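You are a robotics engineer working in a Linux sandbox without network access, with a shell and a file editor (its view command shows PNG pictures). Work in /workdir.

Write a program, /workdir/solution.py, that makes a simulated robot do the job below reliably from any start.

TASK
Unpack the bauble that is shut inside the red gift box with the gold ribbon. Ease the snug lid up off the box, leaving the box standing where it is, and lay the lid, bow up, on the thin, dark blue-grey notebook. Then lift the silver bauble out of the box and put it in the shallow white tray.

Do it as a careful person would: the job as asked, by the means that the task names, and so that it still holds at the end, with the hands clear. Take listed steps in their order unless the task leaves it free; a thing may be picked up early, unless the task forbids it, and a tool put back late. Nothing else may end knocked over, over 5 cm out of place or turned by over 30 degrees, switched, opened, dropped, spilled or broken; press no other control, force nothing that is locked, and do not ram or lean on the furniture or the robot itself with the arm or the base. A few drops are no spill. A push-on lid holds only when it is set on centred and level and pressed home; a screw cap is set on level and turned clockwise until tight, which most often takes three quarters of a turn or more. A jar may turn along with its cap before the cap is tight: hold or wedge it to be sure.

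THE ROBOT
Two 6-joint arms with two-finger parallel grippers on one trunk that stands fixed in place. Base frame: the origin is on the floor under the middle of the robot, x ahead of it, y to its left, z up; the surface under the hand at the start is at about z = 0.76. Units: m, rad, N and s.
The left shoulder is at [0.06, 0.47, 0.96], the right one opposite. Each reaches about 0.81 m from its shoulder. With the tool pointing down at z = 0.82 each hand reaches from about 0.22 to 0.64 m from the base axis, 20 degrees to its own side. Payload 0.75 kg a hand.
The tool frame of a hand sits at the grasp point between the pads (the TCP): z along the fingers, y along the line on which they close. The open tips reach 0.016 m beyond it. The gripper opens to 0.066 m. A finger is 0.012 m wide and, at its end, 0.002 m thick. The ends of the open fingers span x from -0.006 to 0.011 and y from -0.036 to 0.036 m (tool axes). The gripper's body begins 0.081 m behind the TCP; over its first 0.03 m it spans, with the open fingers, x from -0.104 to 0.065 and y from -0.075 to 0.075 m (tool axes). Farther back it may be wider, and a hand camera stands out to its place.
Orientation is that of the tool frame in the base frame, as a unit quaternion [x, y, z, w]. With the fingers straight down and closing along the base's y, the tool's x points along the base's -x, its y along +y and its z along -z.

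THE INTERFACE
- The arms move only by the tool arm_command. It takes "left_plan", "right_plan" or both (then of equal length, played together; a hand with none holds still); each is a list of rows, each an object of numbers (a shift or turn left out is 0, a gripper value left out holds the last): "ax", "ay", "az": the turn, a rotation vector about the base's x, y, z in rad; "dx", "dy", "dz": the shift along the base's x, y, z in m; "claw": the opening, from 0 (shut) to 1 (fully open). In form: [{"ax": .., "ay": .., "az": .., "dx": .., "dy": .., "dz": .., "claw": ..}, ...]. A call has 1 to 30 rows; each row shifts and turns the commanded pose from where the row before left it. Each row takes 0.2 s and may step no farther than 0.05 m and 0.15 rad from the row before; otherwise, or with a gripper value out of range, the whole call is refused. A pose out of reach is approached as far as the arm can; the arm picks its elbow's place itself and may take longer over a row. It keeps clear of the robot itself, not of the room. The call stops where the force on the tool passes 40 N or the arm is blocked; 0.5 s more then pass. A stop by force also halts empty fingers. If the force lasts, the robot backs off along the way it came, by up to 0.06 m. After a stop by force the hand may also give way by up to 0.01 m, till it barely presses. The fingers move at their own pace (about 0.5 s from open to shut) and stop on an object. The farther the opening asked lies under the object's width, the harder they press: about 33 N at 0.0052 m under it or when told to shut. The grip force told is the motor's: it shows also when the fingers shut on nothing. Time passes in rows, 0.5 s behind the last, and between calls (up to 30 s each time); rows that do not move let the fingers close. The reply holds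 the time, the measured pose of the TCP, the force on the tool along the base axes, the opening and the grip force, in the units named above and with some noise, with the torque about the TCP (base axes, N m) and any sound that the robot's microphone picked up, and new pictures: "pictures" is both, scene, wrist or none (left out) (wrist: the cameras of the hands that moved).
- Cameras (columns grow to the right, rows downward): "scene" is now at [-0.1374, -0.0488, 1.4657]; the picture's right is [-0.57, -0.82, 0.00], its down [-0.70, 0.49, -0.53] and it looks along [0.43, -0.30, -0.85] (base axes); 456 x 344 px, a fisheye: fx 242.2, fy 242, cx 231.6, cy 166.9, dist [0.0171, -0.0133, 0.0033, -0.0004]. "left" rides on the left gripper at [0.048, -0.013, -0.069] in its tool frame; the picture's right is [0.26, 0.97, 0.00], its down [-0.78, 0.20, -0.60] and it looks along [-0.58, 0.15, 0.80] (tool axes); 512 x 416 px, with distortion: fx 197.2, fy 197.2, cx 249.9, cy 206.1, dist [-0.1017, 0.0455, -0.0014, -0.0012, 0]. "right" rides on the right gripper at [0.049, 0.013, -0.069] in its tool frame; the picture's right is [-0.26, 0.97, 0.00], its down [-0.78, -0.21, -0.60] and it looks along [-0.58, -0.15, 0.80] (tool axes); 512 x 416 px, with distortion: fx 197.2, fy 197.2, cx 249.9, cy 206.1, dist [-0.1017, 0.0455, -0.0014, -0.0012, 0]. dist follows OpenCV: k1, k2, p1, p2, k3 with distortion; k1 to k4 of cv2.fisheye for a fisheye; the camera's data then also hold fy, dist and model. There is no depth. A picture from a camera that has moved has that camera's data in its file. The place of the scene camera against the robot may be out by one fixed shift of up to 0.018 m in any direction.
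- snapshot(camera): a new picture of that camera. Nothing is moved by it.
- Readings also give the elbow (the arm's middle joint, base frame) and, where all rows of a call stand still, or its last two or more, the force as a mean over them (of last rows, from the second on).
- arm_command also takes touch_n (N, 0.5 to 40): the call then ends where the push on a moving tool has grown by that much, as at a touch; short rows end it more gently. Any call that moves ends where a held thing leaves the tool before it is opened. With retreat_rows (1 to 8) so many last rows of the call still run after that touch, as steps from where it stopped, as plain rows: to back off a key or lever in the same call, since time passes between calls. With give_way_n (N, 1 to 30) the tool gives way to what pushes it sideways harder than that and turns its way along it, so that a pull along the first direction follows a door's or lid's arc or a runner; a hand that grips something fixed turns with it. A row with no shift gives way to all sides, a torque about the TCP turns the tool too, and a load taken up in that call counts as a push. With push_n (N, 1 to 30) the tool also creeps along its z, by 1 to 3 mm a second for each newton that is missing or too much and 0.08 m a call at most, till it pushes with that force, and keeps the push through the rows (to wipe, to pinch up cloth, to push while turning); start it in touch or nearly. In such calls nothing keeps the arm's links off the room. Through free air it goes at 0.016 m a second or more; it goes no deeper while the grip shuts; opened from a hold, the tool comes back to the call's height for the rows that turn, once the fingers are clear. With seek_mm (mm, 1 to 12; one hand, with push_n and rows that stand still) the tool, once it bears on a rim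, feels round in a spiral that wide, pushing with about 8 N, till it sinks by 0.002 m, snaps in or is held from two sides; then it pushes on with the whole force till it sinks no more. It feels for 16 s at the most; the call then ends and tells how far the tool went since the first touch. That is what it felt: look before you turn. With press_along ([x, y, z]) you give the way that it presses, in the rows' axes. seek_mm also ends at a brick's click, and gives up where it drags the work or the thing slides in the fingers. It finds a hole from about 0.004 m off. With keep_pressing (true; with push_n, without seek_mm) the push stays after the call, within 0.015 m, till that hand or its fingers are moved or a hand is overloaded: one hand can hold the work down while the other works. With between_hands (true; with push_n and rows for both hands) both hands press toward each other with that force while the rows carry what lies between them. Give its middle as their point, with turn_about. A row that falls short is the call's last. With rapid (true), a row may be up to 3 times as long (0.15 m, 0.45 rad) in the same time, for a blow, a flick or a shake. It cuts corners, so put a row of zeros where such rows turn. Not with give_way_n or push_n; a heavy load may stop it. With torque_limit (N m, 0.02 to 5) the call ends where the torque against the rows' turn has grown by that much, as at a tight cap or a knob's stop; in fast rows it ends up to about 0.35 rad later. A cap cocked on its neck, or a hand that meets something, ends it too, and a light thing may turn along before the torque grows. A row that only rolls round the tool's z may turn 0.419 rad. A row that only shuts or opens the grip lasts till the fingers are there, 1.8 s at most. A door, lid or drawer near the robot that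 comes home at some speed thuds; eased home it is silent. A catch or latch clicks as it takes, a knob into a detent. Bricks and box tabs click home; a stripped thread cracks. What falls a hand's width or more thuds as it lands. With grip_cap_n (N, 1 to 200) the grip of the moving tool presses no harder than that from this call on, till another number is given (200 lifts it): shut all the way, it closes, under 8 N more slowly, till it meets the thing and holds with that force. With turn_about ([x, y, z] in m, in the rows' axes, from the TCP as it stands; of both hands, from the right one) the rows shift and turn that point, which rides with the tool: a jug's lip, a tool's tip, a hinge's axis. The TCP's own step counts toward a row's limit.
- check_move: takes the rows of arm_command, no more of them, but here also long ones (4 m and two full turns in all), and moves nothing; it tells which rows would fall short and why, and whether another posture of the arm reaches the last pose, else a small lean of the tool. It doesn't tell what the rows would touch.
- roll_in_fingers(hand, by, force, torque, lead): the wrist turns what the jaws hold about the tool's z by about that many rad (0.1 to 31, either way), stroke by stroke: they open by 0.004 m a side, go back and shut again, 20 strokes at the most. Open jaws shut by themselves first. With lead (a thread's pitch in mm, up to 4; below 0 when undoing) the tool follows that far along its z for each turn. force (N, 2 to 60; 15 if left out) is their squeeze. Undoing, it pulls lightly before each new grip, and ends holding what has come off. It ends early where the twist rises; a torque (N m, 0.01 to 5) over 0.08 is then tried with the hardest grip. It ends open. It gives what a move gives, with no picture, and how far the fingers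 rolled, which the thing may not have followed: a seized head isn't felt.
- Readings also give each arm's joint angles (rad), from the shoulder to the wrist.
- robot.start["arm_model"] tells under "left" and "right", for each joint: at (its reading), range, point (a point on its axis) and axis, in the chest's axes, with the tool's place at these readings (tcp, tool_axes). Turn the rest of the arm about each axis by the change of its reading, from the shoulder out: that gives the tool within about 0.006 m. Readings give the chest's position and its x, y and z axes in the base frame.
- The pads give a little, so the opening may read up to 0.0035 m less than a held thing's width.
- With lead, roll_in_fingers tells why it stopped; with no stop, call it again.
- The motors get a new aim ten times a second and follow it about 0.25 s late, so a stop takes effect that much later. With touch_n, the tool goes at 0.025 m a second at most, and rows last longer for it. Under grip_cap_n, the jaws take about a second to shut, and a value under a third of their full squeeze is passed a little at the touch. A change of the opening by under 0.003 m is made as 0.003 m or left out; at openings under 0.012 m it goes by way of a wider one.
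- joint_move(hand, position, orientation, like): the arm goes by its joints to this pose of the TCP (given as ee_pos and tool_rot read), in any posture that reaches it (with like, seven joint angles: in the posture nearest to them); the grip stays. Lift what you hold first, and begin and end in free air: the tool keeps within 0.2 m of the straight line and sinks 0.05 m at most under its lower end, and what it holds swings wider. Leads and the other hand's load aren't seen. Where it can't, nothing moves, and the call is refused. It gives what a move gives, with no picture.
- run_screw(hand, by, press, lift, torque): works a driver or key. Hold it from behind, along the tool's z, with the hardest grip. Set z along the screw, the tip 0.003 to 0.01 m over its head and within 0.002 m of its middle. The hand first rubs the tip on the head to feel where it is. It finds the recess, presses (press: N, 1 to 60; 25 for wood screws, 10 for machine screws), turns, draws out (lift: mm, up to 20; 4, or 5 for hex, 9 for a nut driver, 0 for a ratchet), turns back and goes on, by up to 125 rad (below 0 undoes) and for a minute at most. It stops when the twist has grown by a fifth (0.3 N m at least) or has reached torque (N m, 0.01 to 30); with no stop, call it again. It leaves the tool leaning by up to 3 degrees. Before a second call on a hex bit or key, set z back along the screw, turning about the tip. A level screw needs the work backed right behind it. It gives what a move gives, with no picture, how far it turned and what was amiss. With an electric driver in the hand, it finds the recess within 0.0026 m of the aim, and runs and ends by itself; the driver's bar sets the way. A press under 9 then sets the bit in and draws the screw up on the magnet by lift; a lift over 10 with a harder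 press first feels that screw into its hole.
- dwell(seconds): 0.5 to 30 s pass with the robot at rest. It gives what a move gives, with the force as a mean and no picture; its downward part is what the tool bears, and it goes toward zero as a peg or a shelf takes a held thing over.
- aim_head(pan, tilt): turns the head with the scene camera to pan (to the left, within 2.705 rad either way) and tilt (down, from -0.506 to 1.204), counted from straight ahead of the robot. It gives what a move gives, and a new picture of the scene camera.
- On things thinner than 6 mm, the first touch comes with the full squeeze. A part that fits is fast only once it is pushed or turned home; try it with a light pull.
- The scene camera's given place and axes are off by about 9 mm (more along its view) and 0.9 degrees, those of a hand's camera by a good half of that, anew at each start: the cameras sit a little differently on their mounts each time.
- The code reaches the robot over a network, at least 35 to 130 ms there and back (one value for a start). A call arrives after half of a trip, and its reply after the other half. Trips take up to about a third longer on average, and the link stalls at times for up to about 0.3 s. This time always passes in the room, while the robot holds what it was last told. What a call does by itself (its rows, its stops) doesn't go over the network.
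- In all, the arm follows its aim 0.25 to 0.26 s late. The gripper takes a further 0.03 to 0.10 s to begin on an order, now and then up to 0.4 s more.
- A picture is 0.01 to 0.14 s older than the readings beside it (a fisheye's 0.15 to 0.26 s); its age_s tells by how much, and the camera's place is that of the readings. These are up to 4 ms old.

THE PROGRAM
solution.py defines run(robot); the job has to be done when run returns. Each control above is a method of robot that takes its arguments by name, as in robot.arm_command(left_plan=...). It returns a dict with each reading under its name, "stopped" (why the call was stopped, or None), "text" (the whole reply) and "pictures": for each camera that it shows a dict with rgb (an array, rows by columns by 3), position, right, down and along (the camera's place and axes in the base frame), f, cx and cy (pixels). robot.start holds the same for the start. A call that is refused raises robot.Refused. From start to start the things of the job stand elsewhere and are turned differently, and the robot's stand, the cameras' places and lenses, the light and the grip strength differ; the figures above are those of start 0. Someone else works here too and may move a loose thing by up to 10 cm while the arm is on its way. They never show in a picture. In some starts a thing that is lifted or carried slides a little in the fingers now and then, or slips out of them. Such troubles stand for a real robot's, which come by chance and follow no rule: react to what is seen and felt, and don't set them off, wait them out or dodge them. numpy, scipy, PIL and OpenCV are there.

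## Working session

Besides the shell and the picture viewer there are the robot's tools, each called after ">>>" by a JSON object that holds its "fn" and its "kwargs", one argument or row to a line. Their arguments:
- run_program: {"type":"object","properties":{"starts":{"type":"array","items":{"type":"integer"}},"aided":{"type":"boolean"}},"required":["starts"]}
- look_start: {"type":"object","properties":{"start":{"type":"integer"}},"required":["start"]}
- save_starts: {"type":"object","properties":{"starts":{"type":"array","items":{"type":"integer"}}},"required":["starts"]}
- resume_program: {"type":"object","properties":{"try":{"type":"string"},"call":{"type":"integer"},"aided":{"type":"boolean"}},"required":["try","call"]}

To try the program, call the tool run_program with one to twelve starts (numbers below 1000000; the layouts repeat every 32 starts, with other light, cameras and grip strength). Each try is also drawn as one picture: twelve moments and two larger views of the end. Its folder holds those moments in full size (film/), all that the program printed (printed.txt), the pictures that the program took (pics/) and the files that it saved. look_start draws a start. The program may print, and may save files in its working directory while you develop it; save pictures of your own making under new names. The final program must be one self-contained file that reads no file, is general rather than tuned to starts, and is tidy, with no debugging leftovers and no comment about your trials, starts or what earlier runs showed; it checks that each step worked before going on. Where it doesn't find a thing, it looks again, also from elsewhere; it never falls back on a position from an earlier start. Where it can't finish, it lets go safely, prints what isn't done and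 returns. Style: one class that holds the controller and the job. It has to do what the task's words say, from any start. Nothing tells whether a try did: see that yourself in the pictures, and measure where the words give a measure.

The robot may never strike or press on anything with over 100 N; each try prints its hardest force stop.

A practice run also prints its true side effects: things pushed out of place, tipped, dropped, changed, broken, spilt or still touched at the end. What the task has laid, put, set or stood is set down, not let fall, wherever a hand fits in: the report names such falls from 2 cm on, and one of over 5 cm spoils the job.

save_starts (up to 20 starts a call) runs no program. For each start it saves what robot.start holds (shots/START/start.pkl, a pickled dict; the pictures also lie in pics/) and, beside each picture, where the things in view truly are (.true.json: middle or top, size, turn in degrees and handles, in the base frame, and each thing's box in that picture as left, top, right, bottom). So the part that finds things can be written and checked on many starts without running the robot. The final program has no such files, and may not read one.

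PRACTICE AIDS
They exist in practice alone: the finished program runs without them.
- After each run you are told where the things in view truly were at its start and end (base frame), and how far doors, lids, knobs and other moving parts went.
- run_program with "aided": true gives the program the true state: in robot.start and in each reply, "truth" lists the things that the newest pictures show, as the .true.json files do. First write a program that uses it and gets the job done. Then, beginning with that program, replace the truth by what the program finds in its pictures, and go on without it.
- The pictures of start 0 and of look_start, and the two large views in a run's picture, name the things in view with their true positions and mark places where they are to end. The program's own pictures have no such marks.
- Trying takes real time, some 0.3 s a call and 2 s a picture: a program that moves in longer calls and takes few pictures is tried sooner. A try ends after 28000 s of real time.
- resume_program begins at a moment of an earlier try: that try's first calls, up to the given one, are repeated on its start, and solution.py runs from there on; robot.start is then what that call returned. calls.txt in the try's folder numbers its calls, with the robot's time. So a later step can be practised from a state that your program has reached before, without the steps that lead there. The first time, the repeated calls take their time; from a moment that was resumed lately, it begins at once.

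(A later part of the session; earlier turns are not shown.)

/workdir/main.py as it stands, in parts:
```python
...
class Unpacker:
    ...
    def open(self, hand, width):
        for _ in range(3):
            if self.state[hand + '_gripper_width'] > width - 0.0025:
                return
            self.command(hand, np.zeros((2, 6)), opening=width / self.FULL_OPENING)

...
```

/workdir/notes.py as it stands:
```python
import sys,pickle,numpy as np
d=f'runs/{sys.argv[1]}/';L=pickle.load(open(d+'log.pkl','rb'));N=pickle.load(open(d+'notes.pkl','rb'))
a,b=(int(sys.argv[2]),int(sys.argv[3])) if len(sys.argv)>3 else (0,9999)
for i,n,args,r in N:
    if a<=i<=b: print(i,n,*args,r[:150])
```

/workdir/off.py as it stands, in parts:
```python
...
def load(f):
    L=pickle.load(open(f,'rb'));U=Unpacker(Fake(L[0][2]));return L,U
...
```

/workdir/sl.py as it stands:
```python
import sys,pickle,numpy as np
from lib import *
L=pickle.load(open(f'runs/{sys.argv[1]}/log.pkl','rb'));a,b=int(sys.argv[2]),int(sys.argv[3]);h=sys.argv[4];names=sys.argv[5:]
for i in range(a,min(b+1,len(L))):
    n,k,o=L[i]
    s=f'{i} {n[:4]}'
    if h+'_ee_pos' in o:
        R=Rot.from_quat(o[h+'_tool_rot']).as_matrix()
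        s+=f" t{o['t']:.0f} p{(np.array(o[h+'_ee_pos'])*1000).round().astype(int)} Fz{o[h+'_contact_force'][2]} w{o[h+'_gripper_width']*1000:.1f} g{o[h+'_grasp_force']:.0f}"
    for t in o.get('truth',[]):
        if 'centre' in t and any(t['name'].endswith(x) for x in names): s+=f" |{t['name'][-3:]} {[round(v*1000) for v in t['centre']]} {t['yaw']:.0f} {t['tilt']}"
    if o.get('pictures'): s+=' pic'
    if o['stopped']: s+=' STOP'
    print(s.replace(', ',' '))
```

>>> {"fn": "run_program", "kwargs": {
  "starts": [52,42,47],
  "aided": true
}}

```text
start 52: the program ran to its end; ended at 124 s after 90 calls; force stops 0; side effects: none; picture: runs/013_start52/film.png
truly, at the start (base frame, m): box lid middle [0.53, -0.024, 0.857], turned -90.0 degrees; notebook middle [0.419, 0.173, 0.766], turned -85.0 degrees; weighing tray top [0.454, -0.264, 0.764], turned -109.0 degrees; weighing tray middle [0.454, -0.264, 0.77], turned -109.0 degrees; gift box middle [0.53, -0.024, 0.808], turned -90.0 degrees; wooden oval middle [0.67, -0.264, 0.761], turned -80.0 degrees
truly, at the end (base frame, m): box lid middle [0.424, 0.171, 0.798], turned -81.0 degrees; notebook middle [0.419, 0.173, 0.766], turned -85.0 degrees; bauble middle [0.447, -0.265, 0.794], turned -91.0 degrees; weighing tray top [0.455, -0.264, 0.764], turned -109.0 degrees; weighing tray middle [0.455, -0.264, 0.77], turned -109.0 degrees
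Done: the lid lies on the notebook and the bauble in the tray.

start 42: the program ran to its end; ended at 113 s after 95 calls; force stops 0; side effects: none; picture: runs/013_start42/film.png
truly, at the start (base frame, m): box lid middle [0.38, -0.077, 0.857], turned -90.0 degrees; notebook middle [0.35, 0.177, 0.766], turned 46.0 degrees; weighing tray top [0.354, -0.283, 0.764], turned -110.0 degrees; gift box middle [0.38, -0.077, 0.808], turned -90.0 degrees; weighing tray middle [0.354, -0.283, 0.77], turned -110.0 degrees; wooden oval middle [0.52, -0.317, 0.761], turned -80.0 degrees; wooden oval middle [0.575, -0.312, 0.761], turned -40.0 degrees
truly, at the end (base frame, m): box lid middle [0.365, 0.17, 0.798], turned -132.0 degrees; notebook middle [0.35, 0.177, 0.766], turned 46.0 degrees; bauble middle [0.36, -0.28, 0.794], turned -93.0 degrees; weighing tray top [0.354, -0.283, 0.764], turned -110.0 degrees; weighing tray middle [0.354, -0.283, 0.77], turned -110.0 degrees; wooden umbrella middle [0.561, -0.448, 0.761], turned -82.0 degrees; wooden oval middle [0.52, -0.317, 0.761], turned -80.0 degrees; wooden oval middle [0.575, -0.312, 0.761], turned -40.0 degrees; art brush middle [0.61, 0.545, 0.765], turned 2.0 degrees; sanding block middle [0.55, -0.687, 0.775], turned -20.0 degrees
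Done: the lid lies on the notebook and the bauble in the tray.

start 47: the program ran to its end; ended at 107 s after 82 calls; force stops 0; side effects: none; picture: runs/013_start47/film.png
truly, at the start (base frame, m): box lid middle [0.414, -0.07, 0.857], turned -90.0 degrees; notebook middle [0.353, 0.17, 0.766], turned -164.0 degrees; weighing tray top [0.372, -0.337, 0.764], turned 156.0 degrees; gift box middle [0.414, -0.07, 0.808], turned -90.0 degrees; weighing tray middle [0.372, -0.337, 0.77], turned 156.0 degrees; craft kit in cellophane middle [0.77, 0.027, 0.785], turned -120.0 degrees
truly, at the end (base frame, m): box lid middle [0.353, 0.158, 0.798], turned -80.0 degrees; notebook middle [0.353, 0.17, 0.766], turned -164.0 degrees; bauble middle [0.374, -0.337, 0.794], turned -91.0 degrees; weighing tray top [0.372, -0.337, 0.764], turned 156.0 degrees; weighing tray middle [0.372, -0.337, 0.77], turned 156.0 degrees; wooden umbrella middle [0.595, -0.441, 0.761], turned -82.0 degrees; wooden oval middle [0.554, -0.31, 0.761], turned -80.0 degrees; wooden oval middle [0.609, -0.305, 0.761], turned -40.0 degrees
Done: the lid lies on the notebook and the bauble in the tray.
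```

```bash
cd /workdir && python notes.py 013_start52; echo; python notes.py 013_start47
```

```text
2 calibrate left 0.974
4 calibrate right 0.947
7 scan notebook (<388 168 760 h96 t0.0>,0.865)
7 find notebook <388 168 760 h96 t0.0>
8 scan lid (<498 -30 831 h-0 t0.0>,0.817)
8 find lid <498 -30 831 h-0 t0.0>
8 choose left lid (<498 -8 975 h90 t35.0>,<498 -25 880 h90 t35.0>,<498 -25 930 h90 t35.0>)
10 scan lid (<500 -30 831 h-0 t0.0>,0.807)
10 has_moved lid False
11 scan lid (<535 -27 831 h2 t0.0>,0.754)
11 fit_lid (<535 -27 828 h-0 t3.0>,0.810)
11 sight left lid <529 -32 827 h-0 t0.0>
11 choose left lid (<529 -4 967 h90 t45.0>,<529 -25 876 h90 t45.0>,<529 -25 926 h90 t45.0>)
13 fit_lid (<528 -31 825 h-0 t0.5>,0.702)
13 sight left lid <528 -31 825 h-0 t0.0>
15 fit_lid (<527 -30 825 h-0 t0.3>,0.643)
15 sight left lid <527 -31 825 h-0 t0.0>
17 fit_lid (<527 -31 826 h-0 t0.2>,0.690)
17 sight left lid <527 -31 826 h-0 t0.0>
19 fit_lid (<527 -30 826 h-0 t0.1>,0.702)
19 sight left lid <527 -30 826 h-0 t0.0>
20 take_lid <527 -30 826 h-0 t0.0>
21 box_range 0.548
26 box_range 0.548
26 ease_lid_off True
27 fit_lid (<527 -31 871 h-3 t1.7>,0.571)
27 choose left notebook (<527 -24 923 h89 t44.2>,<417 173 923 h98 t45.0>,<417 173 856 h98 t45.0>,<417 173 829 h98 t45.0>)
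29 scan notebook (<421 166 760 h96 t0.0>,0.831)
29 has_moved notebook False
31 scan notebook (<416 166 760 h96 t0.0>,0.708)
31 has_moved notebook False
33 scan notebook (<416 166 760 h96 t0.0>,0.525)
33 has_moved notebook False
34 fit_lid (<421 166 825 h5 t1.9>,0.571)
48 set_down left True
48 lay_lid True
52 scan lid (<426 163 772 h9 t0.0>,0.797)
52 scan notebook (<419 166 760 h96 t0.0>,0.598)
52 has_moved notebook False
52 lid_is_on_notebook True
53 scan tray (<455 -270 760 h70 t0.0>,0.891)
53 find tray <455 -270 760 h70 t0.0>
54 scan box (<535 -32 760 h-4 t0.0>,0.739)
54 find box <535 -32 760 h-4 t0.0>
55 choose right box (<533 -58 968 h-94 t25.0>,<534 -54 912 h-94 t20.0>,<535 -35 800 h-94 t20.0>)
57 scan box (<535 -30 760 h-2 t0.0>,0.729)
57 has_moved box False
58 scan box (<538 -18 760 h2 t0.0>,0.814)
58 fit_box (<543 -17 754 h-2 t4.1>,0.950)
58 sight right box <529 -14 755 h-2 t0.0>
59 fit_bauble ([0.528, -0.013, 0.784],0.693)
59 bauble_in_box ([0.528, -0.013, 0.784],[-0.037, 1.534, 3.105, 4.676])
59 choose right bauble (<493 -12 953 h178 t35.0>,<499 -12 899 h178 t28.0>,<525 -13 790 h178 t28.0>)
63 fit_bauble ([0.526, -0.005, 0.792],0.639)
65 fit_bauble ([0.525, -0.007, 0.798],0.697)
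67 fit_bauble ([0.525, -0.007, 0.799],0.650)
71 take_bauble True
71 choose right tray (<494 -10 913 h178 t26.9>,<449 -251 913 h178 t8.6>,<449 -251 840 h178 t8.6>,<449 -251 811 h178 t8.6>)
73 scan tray (<451 -251 760 h72 t0.0>,0.748)
73 has_moved tray False
75 scan tray (<449 -251 760 h70 t0.0>,0.879)
75 has_moved tray False
77 scan tray (<451 -251 760 h72 t0.0>,0.829)
77 has_moved tray False
85 set_down right True
85 put_bauble True
87 fit_bauble ([0.448, -0.257, 0.79],0.570)
87 fit_bauble ([0.448, -0.257, 0.789],0.568)
87 fit_bauble ([0.448, -0.252, 0.792],0.314)
90 scan tray (<449 -251 760 h70 t0.0>,0.885)
90 has_moved tray False
90 bauble_is_in_tray True

2 calibrate left 1.000
4 calibrate right 1.000
7 scan notebook (<365 162 760 h15 t0.0>,0.892)
7 find notebook <365 162 760 h15 t0.0>
8 scan lid (<422 -70 831 h2 t0.0>,0.736)
8 find lid <422 -70 831 h2 t0.0>
8 choose left lid (<422 -51 977 h92 t30.0>,<422 -66 881 h92 t30.0>,<422 -66 931 h92 t30.0>)
10 scan lid (<425 -70 831 h2 t0.0>,0.734)
10 has_moved lid False
11 scan lid (<410 -85 831 h4 t0.0>,0.793)
11 fit_lid (<410 -86 841 h3 t3.9>,0.798)
11 sight left lid <414 -77 839 h3 t0.0>
11 choose left lid (<413 -58 985 h93 t30.0>,<413 -73 889 h93 t30.0>,<413 -73 939 h93 t30.0>)
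13 fit_lid (<414 -76 840 h3 t0.3>,0.738)
13 sight left lid <415 -76 840 h3 t0.0>
15 fit_lid (<415 -75 840 h4 t0.3>,0.726)
15 sight left lid <415 -75 840 h4 t0.0>
17 fit_lid (<415 -75 839 h4 t1.2>,0.643)
17 sight left lid <416 -74 839 h4 t0.0>
19 fit_lid (<416 -74 839 h4 t0.3>,0.643)
19 sight left lid <416 -74 839 h4 t0.0>
20 take_lid <416 -74 839 h4 t0.0>
21 box_range 0.480
27 box_range 0.480
27 ease_lid_off True
28 fit_lid (<417 -75 894 h2 t1.3>,0.548)
28 choose left notebook (<417 -69 940 h95 t29.1>,<354 161 924 h108 t30.4>,<354 161 857 h108 t30.4>,<354 161 830 h108 t30.4>)
30 scan notebook (<354 153 760 h15 t0.0>,0.906)
30 has_moved notebook False
32 scan notebook (<359 155 760 h15 t0.0>,0.789)
32 has_moved notebook False
34 scan notebook (<359 153 760 h15 t0.0>,0.689)
34 has_moved notebook False
35 fit_lid (<357 153 826 h15 t3.6>,0.488)
44 set_down left True
44 lay_lid True
48 scan lid (<356 145 772 h11 t0.0>,0.829)
48 scan notebook (<359 153 760 h15 t0.0>,0.620)
48 has_moved notebook False
48 lid_is_on_notebook True
49 scan tray (<380 -342 760 h156 t0.0>,0.902)
49 find tray <380 -342 760 h156 t0.0>
50 scan box (<418 -75 760 h-2 t0.0>,0.718)
50 find box <418 -75 760 h-2 t0.0>
51 choose right box (<428 -75 972 h-2 t10.0>,<426 -75 915 h-2 t8.0>,<418 -75 800 h-2 t8.0>)
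53 scan box (<420 -75 760 h-2 t0.0>,0.732)
53 has_moved box False
54 scan box (<412 -65 760 h-6 t0.0>,0.869)
54 fit_box (<409 -62 758 h-5 t1.5>,0.875)
54 sight right box <412 -66 758 h-5 t0.0>
55 fit_bauble ([0.414, -0.068, 0.789],0.548)
55 bauble_in_box ([0.414, -0.068, 0.789],[-0.094, 1.477, 3.048, 4.619])
55 choose right bauble (<425 -69 968 h-5 t10.0>,<423 -69 910 h-5 t8.0>,<415 -68 796 h-5 t8.0>)
57 fit_bauble ([0.412, -0.067, 0.791],0.490)
59 fit_bauble ([0.41, -0.065, 0.795],0.520)
61 fit_bauble ([0.41, -0.065, 0.795],0.575)
65 take_bauble True
65 choose right tray (<418 -66 913 h-5 t9.7>,<375 -334 913 h-5 t8.6>,<375 -334 840 h-5 t8.6>,<375 -334 811 h-5 t8.6>)
67 scan tray (<377 -336 760 h156 t0.0>,0.891)
67 has_moved tray False
69 scan tray (<380 -336 760 h156 t0.0>,0.902)
69 has_moved tray False
71 scan tray (<380 -336 760 h156 t0.0>,0.870)
71 has_moved tray False
78 set_down right True
78 put_bauble True
80 fit_bauble ([0.377, -0.338, 0.786],0.593)
80 fit_bauble ([0.376, -0.338, 0.786],0.593)
80 fit_bauble ([0.376, -0.338, 0.786],0.593)
82 scan tray (<375 -334 760 h156 t0.0>,0.902)
82 has_moved tray False
82 bauble_is_in_tray True
```

View /workdir/runs/013_start42/film.png

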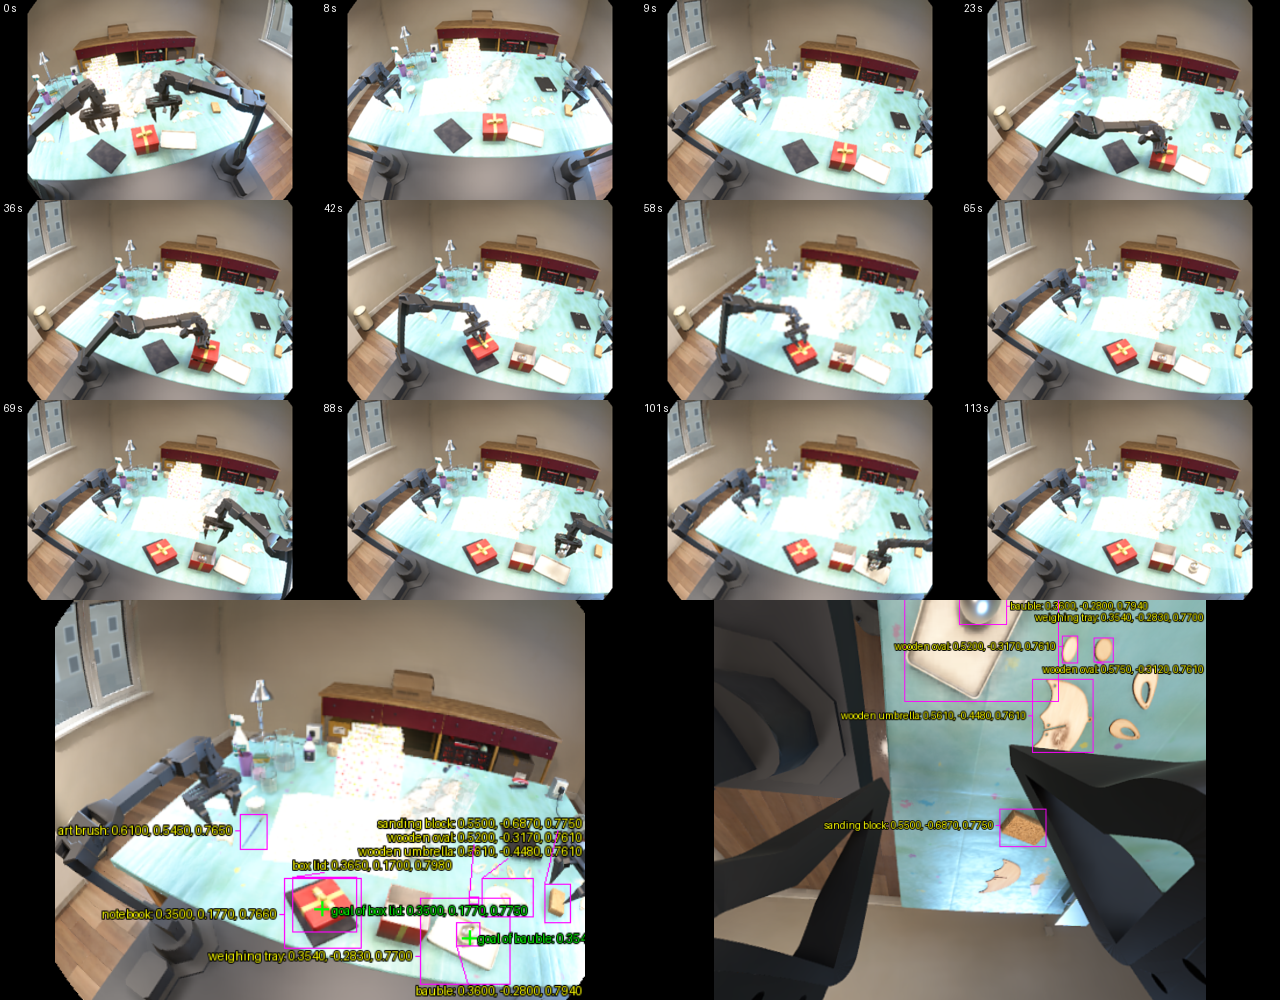

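>>> {"fn": "run_program", "kwargs": {
  "starts": [50,51,53,54,55,56,57,58,59,60,61,62],
  "aided": true
}}

```text
start 50: the program ran to its end; ended at 119 s after 90 calls; force stops 0; side effects: none; picture: runs/014_start50/film.png
truly, at the start (base frame, m): box lid middle [0.38, 0.005, 0.857], turned -90.0 degrees; notebook middle [0.353, 0.35, 0.766], turned 162.0 degrees; weighing tray top [0.293, -0.302, 0.764], turned -87.0 degrees; gift box middle [0.38, 0.005, 0.808], turned -90.0 degrees; weighing tray middle [0.293, -0.302, 0.77], turned -87.0 degrees; wooden oval middle [0.52, -0.235, 0.761], turned -80.0 degrees; wooden oval middle [0.575, -0.23, 0.761], turned -40.0 degrees
truly, at the end (base frame, m): box lid middle [0.348, 0.357, 0.798], turned -110.0 degrees; notebook middle [0.353, 0.35, 0.766], turned 162.0 degrees; bauble middle [0.29, -0.306, 0.794], turned -91.0 degrees; weighing tray top [0.293, -0.302, 0.764], turned -87.0 degrees; weighing tray middle [0.293, -0.302, 0.77], turned -87.0 degrees; wooden umbrella middle [0.561, -0.366, 0.761], turned -82.0 degrees; sanding block middle [0.55, -0.605, 0.775], turned -20.0 degrees; wooden oval middle [0.52, -0.235, 0.761], turned -80.0 degrees; wooden oval middle [0.575, -0.23, 0.761], turned -40.0 degrees
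Done: the lid lies on the notebook and the bauble in the tray.

start 51: the program ran to its end; ended at 128 s after 93 calls; force stops 0; side effects: none; picture: runs/014_start51/film.png
truly, at the start (base frame, m): box lid middle [0.413, -0.07, 0.857], turned -90.0 degrees; notebook middle [0.347, 0.229, 0.766], turned -73.0 degrees; weighing tray top [0.428, -0.219, 0.764], turned 1.0 degrees; weighing tray middle [0.428, -0.219, 0.77], turned 1.0 degrees; gift box middle [0.413, -0.07, 0.808], turned -90.0 degrees; wooden oval middle [0.553, -0.31, 0.761], turned -80.0 degrees; wooden oval middle [0.608, -0.305, 0.761], turned -40.0 degrees; wooden umbrella middle [0.594, -0.441, 0.761], turned -82.0 degrees
truly, at the end (base frame, m): box lid middle [0.353, 0.234, 0.798], turned -69.0 degrees; notebook middle [0.347, 0.229, 0.766], turned -73.0 degrees; bauble middle [0.462, -0.218, 0.794], turned -82.0 degrees; weighing tray top [0.428, -0.219, 0.764], turned 1.0 degrees; weighing tray middle [0.428, -0.219, 0.77], turned 1.0 degrees; wooden umbrella middle [0.594, -0.441, 0.761], turned -82.0 degrees; wooden oval middle [0.553, -0.31, 0.761], turned -80.0 degrees; wooden oval middle [0.608, -0.305, 0.761], turned -40.0 degrees
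Done: the lid lies on the notebook and the bauble in the tray.

start 53: the program ran to its end; ended at 135 s after 97 calls; force stops 0; side effects: none; picture: runs/014_start53/film.png
truly, at the start (base frame, m): box lid middle [0.38, -0.038, 0.857], turned -90.0 degrees; notebook middle [0.327, 0.26, 0.766], turned 42.0 degrees; weighing tray top [0.306, -0.347, 0.764], turned -91.0 degrees; gift box middle [0.38, -0.038, 0.808], turned -90.0 degrees; weighing tray middle [0.306, -0.347, 0.77], turned -91.0 degrees; wooden oval middle [0.52, -0.278, 0.761], turned -80.0 degrees
truly, at the end (base frame, m): box lid middle [0.329, 0.264, 0.798], turned -138.0 degrees; notebook middle [0.327, 0.26, 0.766], turned 42.0 degrees; bauble middle [0.303, -0.348, 0.794], turned -91.0 degrees; weighing tray top [0.306, -0.347, 0.764], turned -91.0 degrees; weighing tray middle [0.306, -0.347, 0.77], turned -91.0 degrees; wooden umbrella middle [0.561, -0.409, 0.761], turned -82.0 degrees; wooden oval middle [0.52, -0.278, 0.761], turned -80.0 degrees; sanding block middle [0.55, -0.648, 0.775], turned -20.0 degrees; wooden oval middle [0.575, -0.273, 0.761], turned -40.0 degrees
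Done: the lid lies on the notebook and the bauble in the tray.

start 54: the program ran to its end; ended at 113 s after 94 calls; force stops 0; side effects: none; picture: runs/014_start54/film.png
truly, at the start (base frame, m): box lid middle [0.38, -0.106, 0.857], turned -90.0 degrees; notebook middle [0.339, 0.111, 0.766], turned -170.0 degrees; weighing tray top [0.344, -0.374, 0.764], turned 17.0 degrees; gift box middle [0.38, -0.106, 0.808], turned -90.0 degrees; weighing tray middle [0.344, -0.374, 0.77], turned 17.0 degrees; wooden oval middle [0.52, -0.346, 0.761], turned -80.0 degrees; wooden oval middle [0.575, -0.341, 0.761], turned -40.0 degrees
truly, at the end (base frame, m): box lid middle [0.345, 0.112, 0.798], turned -77.0 degrees; notebook middle [0.339, 0.111, 0.766], turned -170.0 degrees; bauble middle [0.349, -0.376, 0.794], turned -92.0 degrees; weighing tray top [0.343, -0.374, 0.764], turned 17.0 degrees; weighing tray middle [0.343, -0.374, 0.77], turned 17.0 degrees; wooden oval middle [0.52, -0.346, 0.761], turned -80.0 degrees; wooden umbrella middle [0.561, -0.477, 0.761], turned -82.0 degrees; wooden oval middle [0.575, -0.341, 0.761], turned -40.0 degrees; gift box middle [0.379, -0.106, 0.808], turned -94.0 degrees
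Done: the lid lies on the notebook and the bauble in the tray.

start 55: the program ran to its end; ended at 122 s after 93 calls; force stops 0; side effects: none; picture: runs/014_start55/film.png
truly, at the start (base frame, m): box lid middle [0.38, -0.001, 0.857], turned -90.0 degrees; notebook middle [0.35, 0.382, 0.766], turned 139.0 degrees; weighing tray top [0.31, -0.347, 0.764], turned -89.0 degrees; gift box middle [0.38, -0.001, 0.808], turned -90.0 degrees; weighing tray middle [0.31, -0.347, 0.77], turned -89.0 degrees; wooden oval middle [0.52, -0.241, 0.761], turned -80.0 degrees; wooden oval middle [0.575, -0.236, 0.761], turned -40.0 degrees; wooden umbrella middle [0.561, -0.372, 0.761], turned -82.0 degrees; craft kit in cellophane middle [0.77, 0.027, 0.785], turned -120.0 degrees; wooden raindrop middle [0.68, -0.281, 0.761], turned -50.0 degrees
truly, at the end (base frame, m): box lid middle [0.348, 0.379, 0.798], turned -129.0 degrees; notebook middle [0.35, 0.382, 0.766], turned 139.0 degrees; bauble middle [0.305, -0.345, 0.794], turned -91.0 degrees; weighing tray top [0.31, -0.347, 0.764], turned -89.0 degrees; weighing tray middle [0.31, -0.347, 0.77], turned -89.0 degrees; wooden umbrella middle [0.561, -0.372, 0.761], turned -82.0 degrees; sanding block middle [0.55, -0.611, 0.775], turned -20.0 degrees; wooden oval middle [0.52, -0.241, 0.761], turned -80.0 degrees; wooden oval middle [0.575, -0.236, 0.761], turned -40.0 degrees
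Done: the lid lies on the notebook and the bauble in the tray.

start 56: the program ran to its end; ended at 116 s after 89 calls; force stops 0; side effects: none; picture: runs/014_start56/film.png
truly, at the start (base frame, m): box lid middle [0.43, -0.125, 0.857], turned -90.0 degrees; notebook middle [0.345, 0.099, 0.766], turned -8.0 degrees; weighing tray top [0.367, -0.346, 0.764], turned -69.0 degrees; gift box middle [0.43, -0.125, 0.808], turned -90.0 degrees; weighing tray middle [0.367, -0.346, 0.77], turned -69.0 degrees
truly, at the end (base frame, m): box lid middle [0.352, 0.102, 0.798], turned -93.0 degrees; notebook middle [0.345, 0.099, 0.766], turned -8.0 degrees; bauble middle [0.364, -0.348, 0.794], turned -94.0 degrees; weighing tray top [0.366, -0.347, 0.764], turned -69.0 degrees; weighing tray middle [0.366, -0.347, 0.77], turned -69.0 degrees; wooden oval middle [0.57, -0.365, 0.761], turned -80.0 degrees; wooden umbrella middle [0.611, -0.496, 0.761], turned -82.0 degrees; wooden oval middle [0.625, -0.36, 0.761], turned -40.0 degrees; gift box middle [0.427, -0.119, 0.808], turned -93.0 degrees
Done: the lid lies on the notebook and the bauble in the tray.

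start 57: the program ran to its end; ended at 122 s after 92 calls; force stops 0; side effects: none; picture: runs/014_start57/film.png
truly, at the start (base frame, m): box lid middle [0.38, -0.02, 0.857], turned -90.0 degrees; notebook middle [0.393, 0.187, 0.766], turned 91.0 degrees; weighing tray top [0.334, -0.298, 0.764], turned -86.0 degrees; gift box middle [0.38, -0.02, 0.808], turned -90.0 degrees; weighing tray middle [0.334, -0.298, 0.77], turned -86.0 degrees; wooden oval middle [0.52, -0.26, 0.761], turned -80.0 degrees; wooden oval middle [0.575, -0.255, 0.761], turned -40.0 degrees; wooden umbrella middle [0.561, -0.391, 0.761], turned -82.0 degrees; wooden raindrop middle [0.68, -0.3, 0.761], turned -50.0 degrees; wooden raindrop middle [0.69, -0.37, 0.761], turned -15.0 degrees
truly, at the end (base frame, m): box lid middle [0.397, 0.19, 0.798], turned -84.0 degrees; notebook middle [0.393, 0.187, 0.766], turned 91.0 degrees; bauble middle [0.336, -0.306, 0.794], turned -90.0 degrees; weighing tray top [0.334, -0.298, 0.764], turned -86.0 degrees; weighing tray middle [0.334, -0.298, 0.77], turned -86.0 degrees; wooden umbrella middle [0.561, -0.391, 0.761], turned -82.0 degrees; wooden oval middle [0.52, -0.26, 0.761], turned -80.0 degrees; sanding block middle [0.55, -0.63, 0.775], turned -20.0 degrees; wooden oval middle [0.575, -0.255, 0.761], turned -40.0 degrees
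Done: the lid lies on the notebook and the bauble in the tray.

start 58: the program ran to its end; ended at 109 s after 86 calls; force stops 0; side effects: none; picture: runs/014_start58/film.png
truly, at the start (base frame, m): box lid middle [0.323, -0.07, 0.857], turned -90.0 degrees; notebook middle [0.366, 0.166, 0.766], turned 172.0 degrees; weighing tray top [0.302, -0.337, 0.764], turned 89.0 degrees; weighing tray middle [0.302, -0.337, 0.77], turned 89.0 degrees; gift box middle [0.323, -0.07, 0.808], turned -90.0 degrees; wooden oval middle [0.463, -0.31, 0.761], turned -80.0 degrees; wooden oval middle [0.518, -0.305, 0.761], turned -40.0 degrees; wooden umbrella middle [0.504, -0.441, 0.761], turned -82.0 degrees; wooden raindrop middle [0.623, -0.35, 0.761], turned -50.0 degrees; wooden raindrop middle [0.633, -0.42, 0.761], turned -15.0 degrees; wooden raindrop middle [0.628, -0.49, 0.761], turned 10.0 degrees
truly, at the end (base frame, m): box lid middle [0.359, 0.166, 0.798], turned -101.0 degrees; notebook middle [0.366, 0.166, 0.766], turned 172.0 degrees; bauble middle [0.298, -0.329, 0.794], turned -92.0 degrees; weighing tray top [0.302, -0.337, 0.764], turned 89.0 degrees; weighing tray middle [0.302, -0.337, 0.77], turned 89.0 degrees; wooden umbrella middle [0.504, -0.441, 0.761], turned -82.0 degrees; wooden oval middle [0.463, -0.31, 0.761], turned -80.0 degrees; wooden oval middle [0.518, -0.305, 0.761], turned -40.0 degrees; sanding block middle [0.493, -0.68, 0.775], turned -20.0 degrees; wooden raindrop middle [0.628, -0.49, 0.761], turned 10.0 degrees; wooden raindrop middle [0.633, -0.42, 0.761], turned -15.0 degrees; wooden raindrop middle [0.623, -0.35, 0.761], turned -50.0 degrees; wooden raindrop middle [0.643, -0.58, 0.761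], turned -28.0 degrees
Done: the lid lies on the notebook and the bauble in the tray.

start 59: the program ran to its end; ended at 114 s after 88 calls; force stops 0; side effects: none; picture: runs/014_start59/film.png
truly, at the start (base frame, m): box lid middle [0.38, -0.03, 0.857], turned -90.0 degrees; notebook middle [0.344, 0.306, 0.766], turned 79.0 degrees; weighing tray top [0.323, -0.242, 0.764], turned -160.0 degrees; weighing tray middle [0.323, -0.242, 0.77], turned -160.0 degrees; gift box middle [0.38, -0.03, 0.808], turned -90.0 degrees; wooden oval middle [0.52, -0.27, 0.761], turned -80.0 degrees; wooden oval middle [0.575, -0.265, 0.761], turned -40.0 degrees; wooden umbrella middle [0.561, -0.401, 0.761], turned -82.0 degrees; wooden raindrop middle [0.68, -0.31, 0.761], turned -50.0 degrees; wooden raindrop middle [0.69, -0.38, 0.761], turned -15.0 degrees
truly, at the end (base frame, m): box lid middle [0.344, 0.311, 0.798], turned -103.0 degrees; notebook middle [0.344, 0.306, 0.766], turned 79.0 degrees; bauble middle [0.318, -0.248, 0.794], turned -89.0 degrees; weighing tray top [0.322, -0.243, 0.764], turned -160.0 degrees; weighing tray middle [0.322, -0.243, 0.77], turned -160.0 degrees; wooden umbrella middle [0.561, -0.401, 0.761], turned -82.0 degrees; wooden oval middle [0.52, -0.27, 0.761], turned -80.0 degrees; sanding block middle [0.55, -0.64, 0.775], turned -20.0 degrees; wooden oval middle [0.575, -0.265, 0.761], turned -40.0 degrees
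Done: the lid lies on the notebook and the bauble in the tray.

start 60: the program ran to its end; ended at 124 s after 93 calls; force stops 0; side effects: none; picture: runs/014_start60/film.png
truly, at the start (base frame, m): box lid middle [0.38, 0.017, 0.857], turned -90.0 degrees; notebook middle [0.338, 0.183, 0.766], turned -176.0 degrees; weighing tray top [0.363, -0.209, 0.764], turned 34.0 degrees; gift box middle [0.38, 0.017, 0.808], turned -90.0 degrees; weighing tray middle [0.363, -0.209, 0.77], turned 34.0 degrees; wooden oval middle [0.52, -0.223, 0.761], turned -80.0 degrees; wooden oval middle [0.575, -0.218, 0.761], turned -40.0 degrees
truly, at the end (base frame, m): box lid middle [0.339, 0.182, 0.798], turned -83.0 degrees; notebook middle [0.338, 0.183, 0.766], turned -176.0 degrees; bauble middle [0.363, -0.212, 0.794], turned -88.0 degrees; weighing tray top [0.363, -0.209, 0.764], turned 34.0 degrees; weighing tray middle [0.363, -0.209, 0.77], turned 34.0 degrees; wooden umbrella middle [0.561, -0.354, 0.761], turned -82.0 degrees; sanding block middle [0.55, -0.593, 0.775], turned -20.0 degrees
Done: the lid lies on the notebook and the bauble in the tray.

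start 61: the program ran to its end; ended at 120 s after 99 calls; force stops 0; side effects: none; picture: runs/014_start61/film.png
truly, at the start (base frame, m): box lid middle [0.38, -0.106, 0.857], turned -90.0 degrees; notebook middle [0.345, 0.146, 0.766], turned 68.0 degrees; weighing tray top [0.359, -0.42, 0.764], turned -54.0 degrees; gift box middle [0.38, -0.106, 0.808], turned -90.0 degrees; wooden oval middle [0.52, -0.346, 0.761], turned -80.0 degrees; weighing tray middle [0.359, -0.42, 0.77], turned -54.0 degrees; wooden oval middle [0.575, -0.341, 0.761], turned -40.0 degrees; wooden umbrella middle [0.561, -0.477, 0.761], turned -82.0 degrees; wooden raindrop middle [0.68, -0.386, 0.761], turned -50.0 degrees; wooden raindrop middle [0.69, -0.456, 0.761], turned -15.0 degrees; wooden raindrop middle [0.685, -0.526, 0.761], turned 10.0 degrees; craft kit in cellophane middle [0.77, 0.027, 0.785], turned -120.0 degrees
truly, at the end (base frame, m): box lid middle [0.349, 0.148, 0.798], turned -114.0 degrees; notebook middle [0.345, 0.146, 0.766], turned 68.0 degrees; bauble middle [0.353, -0.424, 0.794], turned -93.0 degrees; weighing tray top [0.358, -0.42, 0.764], turned -54.0 degrees; weighing tray middle [0.358, -0.42, 0.77], turned -54.0 degrees; wooden oval middle [0.52, -0.346, 0.761], turned -80.0 degrees; wooden umbrella middle [0.561, -0.477, 0.761], turned -82.0 degrees; wooden oval middle [0.575, -0.341, 0.761], turned -40.0 degrees; gift box middle [0.381, -0.105, 0.808], turned -95.0 degrees
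Done: the lid lies on the notebook and the bauble in the tray.

start 62: the program ran to its end; ended at 131 s after 96 calls; force stops 0; side effects: none; picture: runs/014_start62/film.png
truly, at the start (base frame, m): box lid middle [0.38, -0.036, 0.857], turned -90.0 degrees; notebook middle [0.331, 0.169, 0.766], turned -24.0 degrees; weighing tray top [0.339, -0.398, 0.764], turned 102.0 degrees; gift box middle [0.38, -0.036, 0.808], turned -90.0 degrees; weighing tray middle [0.339, -0.398, 0.77], turned 102.0 degrees; wooden oval middle [0.52, -0.276, 0.761], turned -80.0 degrees
truly, at the end (base frame, m): box lid middle [0.335, 0.169, 0.798], turned -113.0 degrees; notebook middle [0.331, 0.169, 0.766], turned -24.0 degrees; bauble middle [0.342, -0.401, 0.794], turned -95.0 degrees; weighing tray top [0.339, -0.398, 0.764], turned 102.0 degrees; weighing tray middle [0.339, -0.398, 0.77], turned 102.0 degrees; wooden umbrella middle [0.561, -0.407, 0.761], turned -82.0 degrees; wooden oval middle [0.52, -0.276, 0.761], turned -80.0 degrees; sanding block middle [0.55, -0.646, 0.775], turned -20.0 degrees; wooden oval middle [0.575, -0.271, 0.761], turned -40.0 degrees
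Done: the lid lies on the notebook and the bauble in the tray.
```

```bash
cd /workdir && cat > stat1.py <<'EOF'
import sys,glob,pickle,re,numpy as np
for d in sorted(sum([glob.glob(f'runs/{a}*') for a in sys.argv[1:]],[])):
    try: L=pickle.load(open(d+'/log.pkl','rb'));N=pickle.load(open(d+'/notes.pkl','rb'))
    except Exception as e: print(d,e);continue
    sc=lambda n,a=None:[float(r.rstrip(')').split(',')[-1]) for i,m,args,r in N if m==n and (a is None or a in args)]
    def tr(name):
        return np.array([t['centre']+[t['yaw'],t['tilt']] for n,k,o in L for t in o.get('truth',[]) if t['name']==name and 'centre' in t])
    b=tr('gift box')
    s=d[5:]+f" cal{min(sc('calibrate') or [0]) if 0 else ''}"
    fl=sc('fit_lid');fb=sc('fit_box');fa=sc('fit_bauble')
    s+=' lid '+' '.join(f'{v*100:.0f}' for v in fl)+' |box '+' '.join(f'{v*100:.0f}' for v in sc('scan','box'))+' / '+' '.join(f'{v*100:.0f}' for v in fb)+' |ball '+' '.join(f'{v*100:.0f}' for v in fa)
    if len(b): s+=f" |boxmove {np.abs(b[:,:2]-b[0,:2]).max()*1000:.0f} z{(b[:,2].max()-b[0,2])*1000:.0f} yaw{np.abs(b[:,3]-b[0,3]).max():.0f} tilt{b[:,4].max():.0f}"
    mv=[(i,a[0]) for i,m,a,r in N if m=='has_moved' and r=='True']
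    st=[i for i,(n,k,o) in enumerate(L) if o.get('stopped')]
    print(s,mv or '',st or '')
EOF
python stat1.py 013 014
```

```text
013_start42 cal lid 89 75 71 70 69 61 61 |box 68 69 79 / 90 |ball 53 41 40 53 60 60 31 |boxmove 3 z1 yaw3 tilt0  
013_start47 cal lid 80 74 73 64 64 55 49 |box 72 73 87 / 88 |ball 55 49 52 57 59 59 59 |boxmove 3 z0 yaw2 tilt0  
013_start52 cal lid 81 70 64 69 70 57 57 |box 74 73 81 / 95 |ball 69 64 70 65 57 57 31 |boxmove 2 z1 yaw4 tilt0  
014_start50 cal lid 83 75 70 69 69 58 57 |box 74 68 87 / 95 |ball 47 55 55 64 61 62 23 |boxmove 4 z0 yaw2 tilt0  
014_start51 cal lid 87 75 70 69 67 55 60 |box 64 59 78 / 92 |ball 43 63 60 65 19 44 45 |boxmove 3 z0 yaw2 tilt0  
014_start53 cal lid 87 71 71 71 71 60 60 |box 74 70 87 / 81 |ball 45 32 58 64 22 62 62 |boxmove 3 z0 yaw3 tilt0  
014_start54 cal lid 84 74 70 69 70 52 52 |box 71 71 85 / 78 |ball 56 43 39 47 42 51 51 |boxmove 2 z0 yaw4 tilt0  
014_start55 cal lid 90 73 69 71 71 56 57 |box 75 68 86 / 81 |ball 37 47 54 63 63 63 24 |boxmove 3 z0 yaw2 tilt0  
014_start56 cal lid 82 68 66 67 69 55 54 |box 74 73 85 / 90 |ball 54 53 56 57 66 66 66 |boxmove 7 z0 yaw3 tilt0  
014_start57 cal lid 86 73 70 69 70 56 56 |box 74 66 80 / 88 |ball 51 44 57 60 63 63 30 |boxmove 9 z0 yaw3 tilt0  
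014_start58 cal lid 95 75 68 68 66 55 58 |box 71 71 83 / 80 |ball 56 52 47 56 57 57 32 |boxmove 4 z0 yaw2 tilt0  
014_start59 cal lid 81 73 71 70 70 57 57 |box 76 69 87 / 91 |ball 44 50 60 63 59 59 31 |boxmove 7 z0 yaw4 tilt0  
014_start60 cal lid 86 77 73 71 69 57 54 |box 70 64 83 / 78 |ball 53 55 58 62 58 58 58 |boxmove 3 z0 yaw2 tilt0  
014_start61 cal lid 86 75 71 71 71 71 71 71 58 57 |box 74 75 87 / 71 |ball 56 57 52 53 59 59 59 |boxmove 2 z0 yaw5 tilt0  
014_start62 cal lid 90 75 70 70 70 61 57 |box 73 70 84 / 81 |ball 44 56 59 63 59 59 31 |boxmove 3 z0 yaw5 tilt0  
```

```bash
cd /workdir && python sl.py 013_start42 30 56 left lid | cut -c1-130; python sl.py 014_start56 52 90 right uble box | cut -c1-150
```

```text
30 snap |lid [378 -77 902] -94 3 pic
31 arm_ t37 p[377 -74 923] Fz-8.6 w15.4 g30 |lid [378 -77 908] -94 3
32 snap |lid [378 -77 908] -94 3 pic
33 arm_ t40 p[370 169 943] Fz-2.7 w15.4 g31 |lid [369 163 929] -132 4
34 snap |lid [369 163 929] -132 4 pic
35 arm_ t42 p[368 175 870] Fz5.2 w15.4 g31 |lid [369 170 855] -132 3
36 snap |lid [369 170 854] -132 3 pic
37 snap |lid [369 170 854] -132 3 pic
38 arm_ t44 p[367 174 828] Fz3.3 w15.4 g31 |lid [368 169 812] -132 1
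39 arm_ t45 p[366 174 825] Fz3.1 w15.4 g32 |lid [367 169 809] -132 0
40 arm_ t46 p[366 174 823] Fz3.8 w15.4 g30 |lid [367 169 808] -132 0
41 arm_ t47 p[366 173 823] Fz5.2 w15.4 g31 |lid [367 169 807] -132 1
42 arm_ t48 p[367 173 821] Fz5.2 w15.4 g31 |lid [368 168 806] -132 1
43 arm_ t49 p[367 173 819] Fz5.7 w15.4 g31 |lid [368 168 803] -132 1
44 arm_ t50 p[367 173 816] Fz5.0 w15.4 g31 |lid [368 168 800] -132 1
45 arm_ t51 p[367 173 815] Fz6.8 w15.4 g32 |lid [368 168 799] -132 1
46 arm_ t52 p[367 173 814] Fz8.0 w15.4 g31 |lid [368 168 798] -132 0
47 arm_ t53 p[368 172 814] Fz11.2 w15.4 g31 |lid [369 168 798] -132 0
48 arm_ t54 p[367 172 814] Fz-1.8 w15.4 g31 |lid [369 168 798] -132 0
49 arm_ t55 p[367 174 813] Fz-0.3 w37.1 g0 |lid [366 170 798] -132 0
50 arm_ t58 p[361 176 861] Fz-8.9 w37.4 g0 |lid [365 170 798] -132 0
51 arm_ t60 p[367 172 957] Fz-8.5 w37.4 g0 |lid [365 170 798] -132 0
52 arm_ t63 p[ 335  437 1075] Fz5.4 w37.4 g0 |lid [365 170 798] -132 0
53 arm_ t64 p[ 334  439 1075] Fz4.0 w65.9 g0 |lid [365 170 798] -132 0
54 snap |lid [365 170 798] -132 0 pic
55 snap |lid [365 170 798] -132 0 pic
56 snap |lid [365 170 798] -132 0 pic
52 snap |ble [427 -126 794] -92 12 |box [428 -118 808] -93 0 pic
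53 snap |ble [427 -126 794] -92 12 |box [428 -118 808] -93 0 pic
54 snap |ble [427 -126 794] -92 12 |box [428 -118 808] -93 0 pic
55 snap |ble [427 -126 794] -92 12 |box [428 -118 808] -93 0 pic
56 arm_ t70 p[ 441 -123  971] Fz-7.3 w66.0 g0 |ble [427 -126 794] -92 12 |box [428 -118 808] -93 0
57 snap |ble [427 -126 794] -92 12 |box [428 -118 808] -93 0 pic
58 snap |ble [427 -126 794] -92 12 |box [428 -118 808] -93 0 pic
59 snap |ble [427 -126 794] -92 12 |box [428 -118 808] -93 0 pic
60 arm_ t74 p[ 431 -122  962] Fz3.3 w66.0 g0 |ble [427 -126 794] -92 12 |box [428 -118 808] -93 0
61 arm_ t76 p[ 429 -127  916] Fz2.0 w66.0 g0 |ble [427 -126 794] -92 12 |box [428 -118 808] -93 0
62 snap |ble [427 -126 794] -92 12 |box [428 -118 808] -93 0 pic
63 arm_ t78 p[ 431 -131  882] Fz4.1 w66.0 g0 |ble [427 -126 794] -92 12 |box [428 -118 808] -93 0
64 snap |ble [427 -126 794] -92 12 |box [428 -118 808] -93 0 pic
65 arm_ t80 p[ 431 -134  836] Fz5.3 w66.0 g0 |ble [427 -126 794] -92 12 |box [428 -118 808] -93 0
66 snap |ble [427 -126 794] -92 12 |box [428 -118 808] -93 0 pic
67 arm_ t83 p[ 430 -136  810] Fz1.9 w66.0 g0 |ble [427 -126 794] -92 12 |box [428 -118 808] -93 0
68 arm_ t84 p[ 430 -135  804] Fz4.1 w66.0 g0 |ble [427 -126 794] -92 12 |box [428 -118 808] -93 0
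69 arm_ t86 p[ 431 -134  803] Fz5.3 w58.7 g13 |ble [428 -125 794] -93 12 |box [428 -118 808] -93 0
70 arm_ t90 p[ 427 -127  911] Fz-9.7 w58.7 g13 |ble [424 -118 901] -93 10 |box [427 -119 808] -93 0
71 arm_ t90 p[ 427 -126  914] Fz-7.5 w58.7 g13 |ble [424 -118 904] -93 10 |box [427 -119 808] -93 0
72 snap |ble [424 -118 904] -93 10 |box [427 -119 808] -93 0 pic
73 arm_ t94 p[ 372 -347  932] Fz-0.8 w58.7 g12 |ble [372 -342 924] -93 12 |box [427 -119 808] -93 0
74 snap |ble [371 -342 924] -93 12 |box [427 -119 808] -93 0 pic
75 arm_ t95 p[ 368 -352  851] Fz5.6 w58.7 g13 |ble [368 -346 843] -92 12 |box [427 -119 808] -93 0
76 snap |ble [368 -346 842] -92 12 |box [427 -119 808] -93 0 pic
77 arm_ t97 p[ 368 -353  811] Fz5.8 w58.7 g13 |ble [367 -347 802] -92 11 |box [427 -119 808] -93 0
78 arm_ t98 p[ 368 -353  808] Fz4.9 w58.7 g14 |ble [367 -347 800] -93 11 |box [427 -119 808] -93 0
79 arm_ t99 p[ 368 -353  806] Fz5.8 w58.7 g13 |ble [367 -347 798] -93 11 |box [427 -119 808] -93 0
80 arm_ t100 p[ 369 -353  804] Fz4.7 w58.7 g13 |ble [368 -346 796] -92 11 |box [427 -119 808] -93 0
81 arm_ t101 p[ 369 -353  802] Fz5.2 w58.7 g13 |ble [368 -347 794] -93 11 |box [427 -119 808] -93 0
82 arm_ t102 p[ 369 -353  802] Fz10.0 w58.7 g13 |ble [368 -346 794] -93 11 |box [427 -119 808] -93 0
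83 arm_ t103 p[ 368 -354  802] Fz-2.8 w58.7 g13 |ble [366 -348 794] -93 10 |box [427 -119 808] -93 0
84 arm_ t104 p[ 367 -354  802] Fz-2.8 w66.0 g0 |ble [366 -348 794] -93 10 |box [427 -119 808] -93 0
85 arm_ t107 p[ 364 -356  854] Fz-9.8 w66.0 g0 |ble [364 -348 794] -94 11 |box [427 -119 808] -93 0
86 arm_ t109 p[ 367 -355  924] Fz-9.9 w66.0 g0 |ble [364 -348 794] -94 11 |box [427 -119 808] -93 0
87 snap |ble [364 -348 794] -94 11 |box [427 -119 808] -93 0 pic
88 arm_ t115 p[ 335 -436 1062] Fz-9.0 w66.0 g0 |ble [364 -348 794] -94 11 |box [427 -119 808] -93 0
89 snap |ble [364 -348 794] -94 11 |box [427 -119 808] -93 0 pic
```

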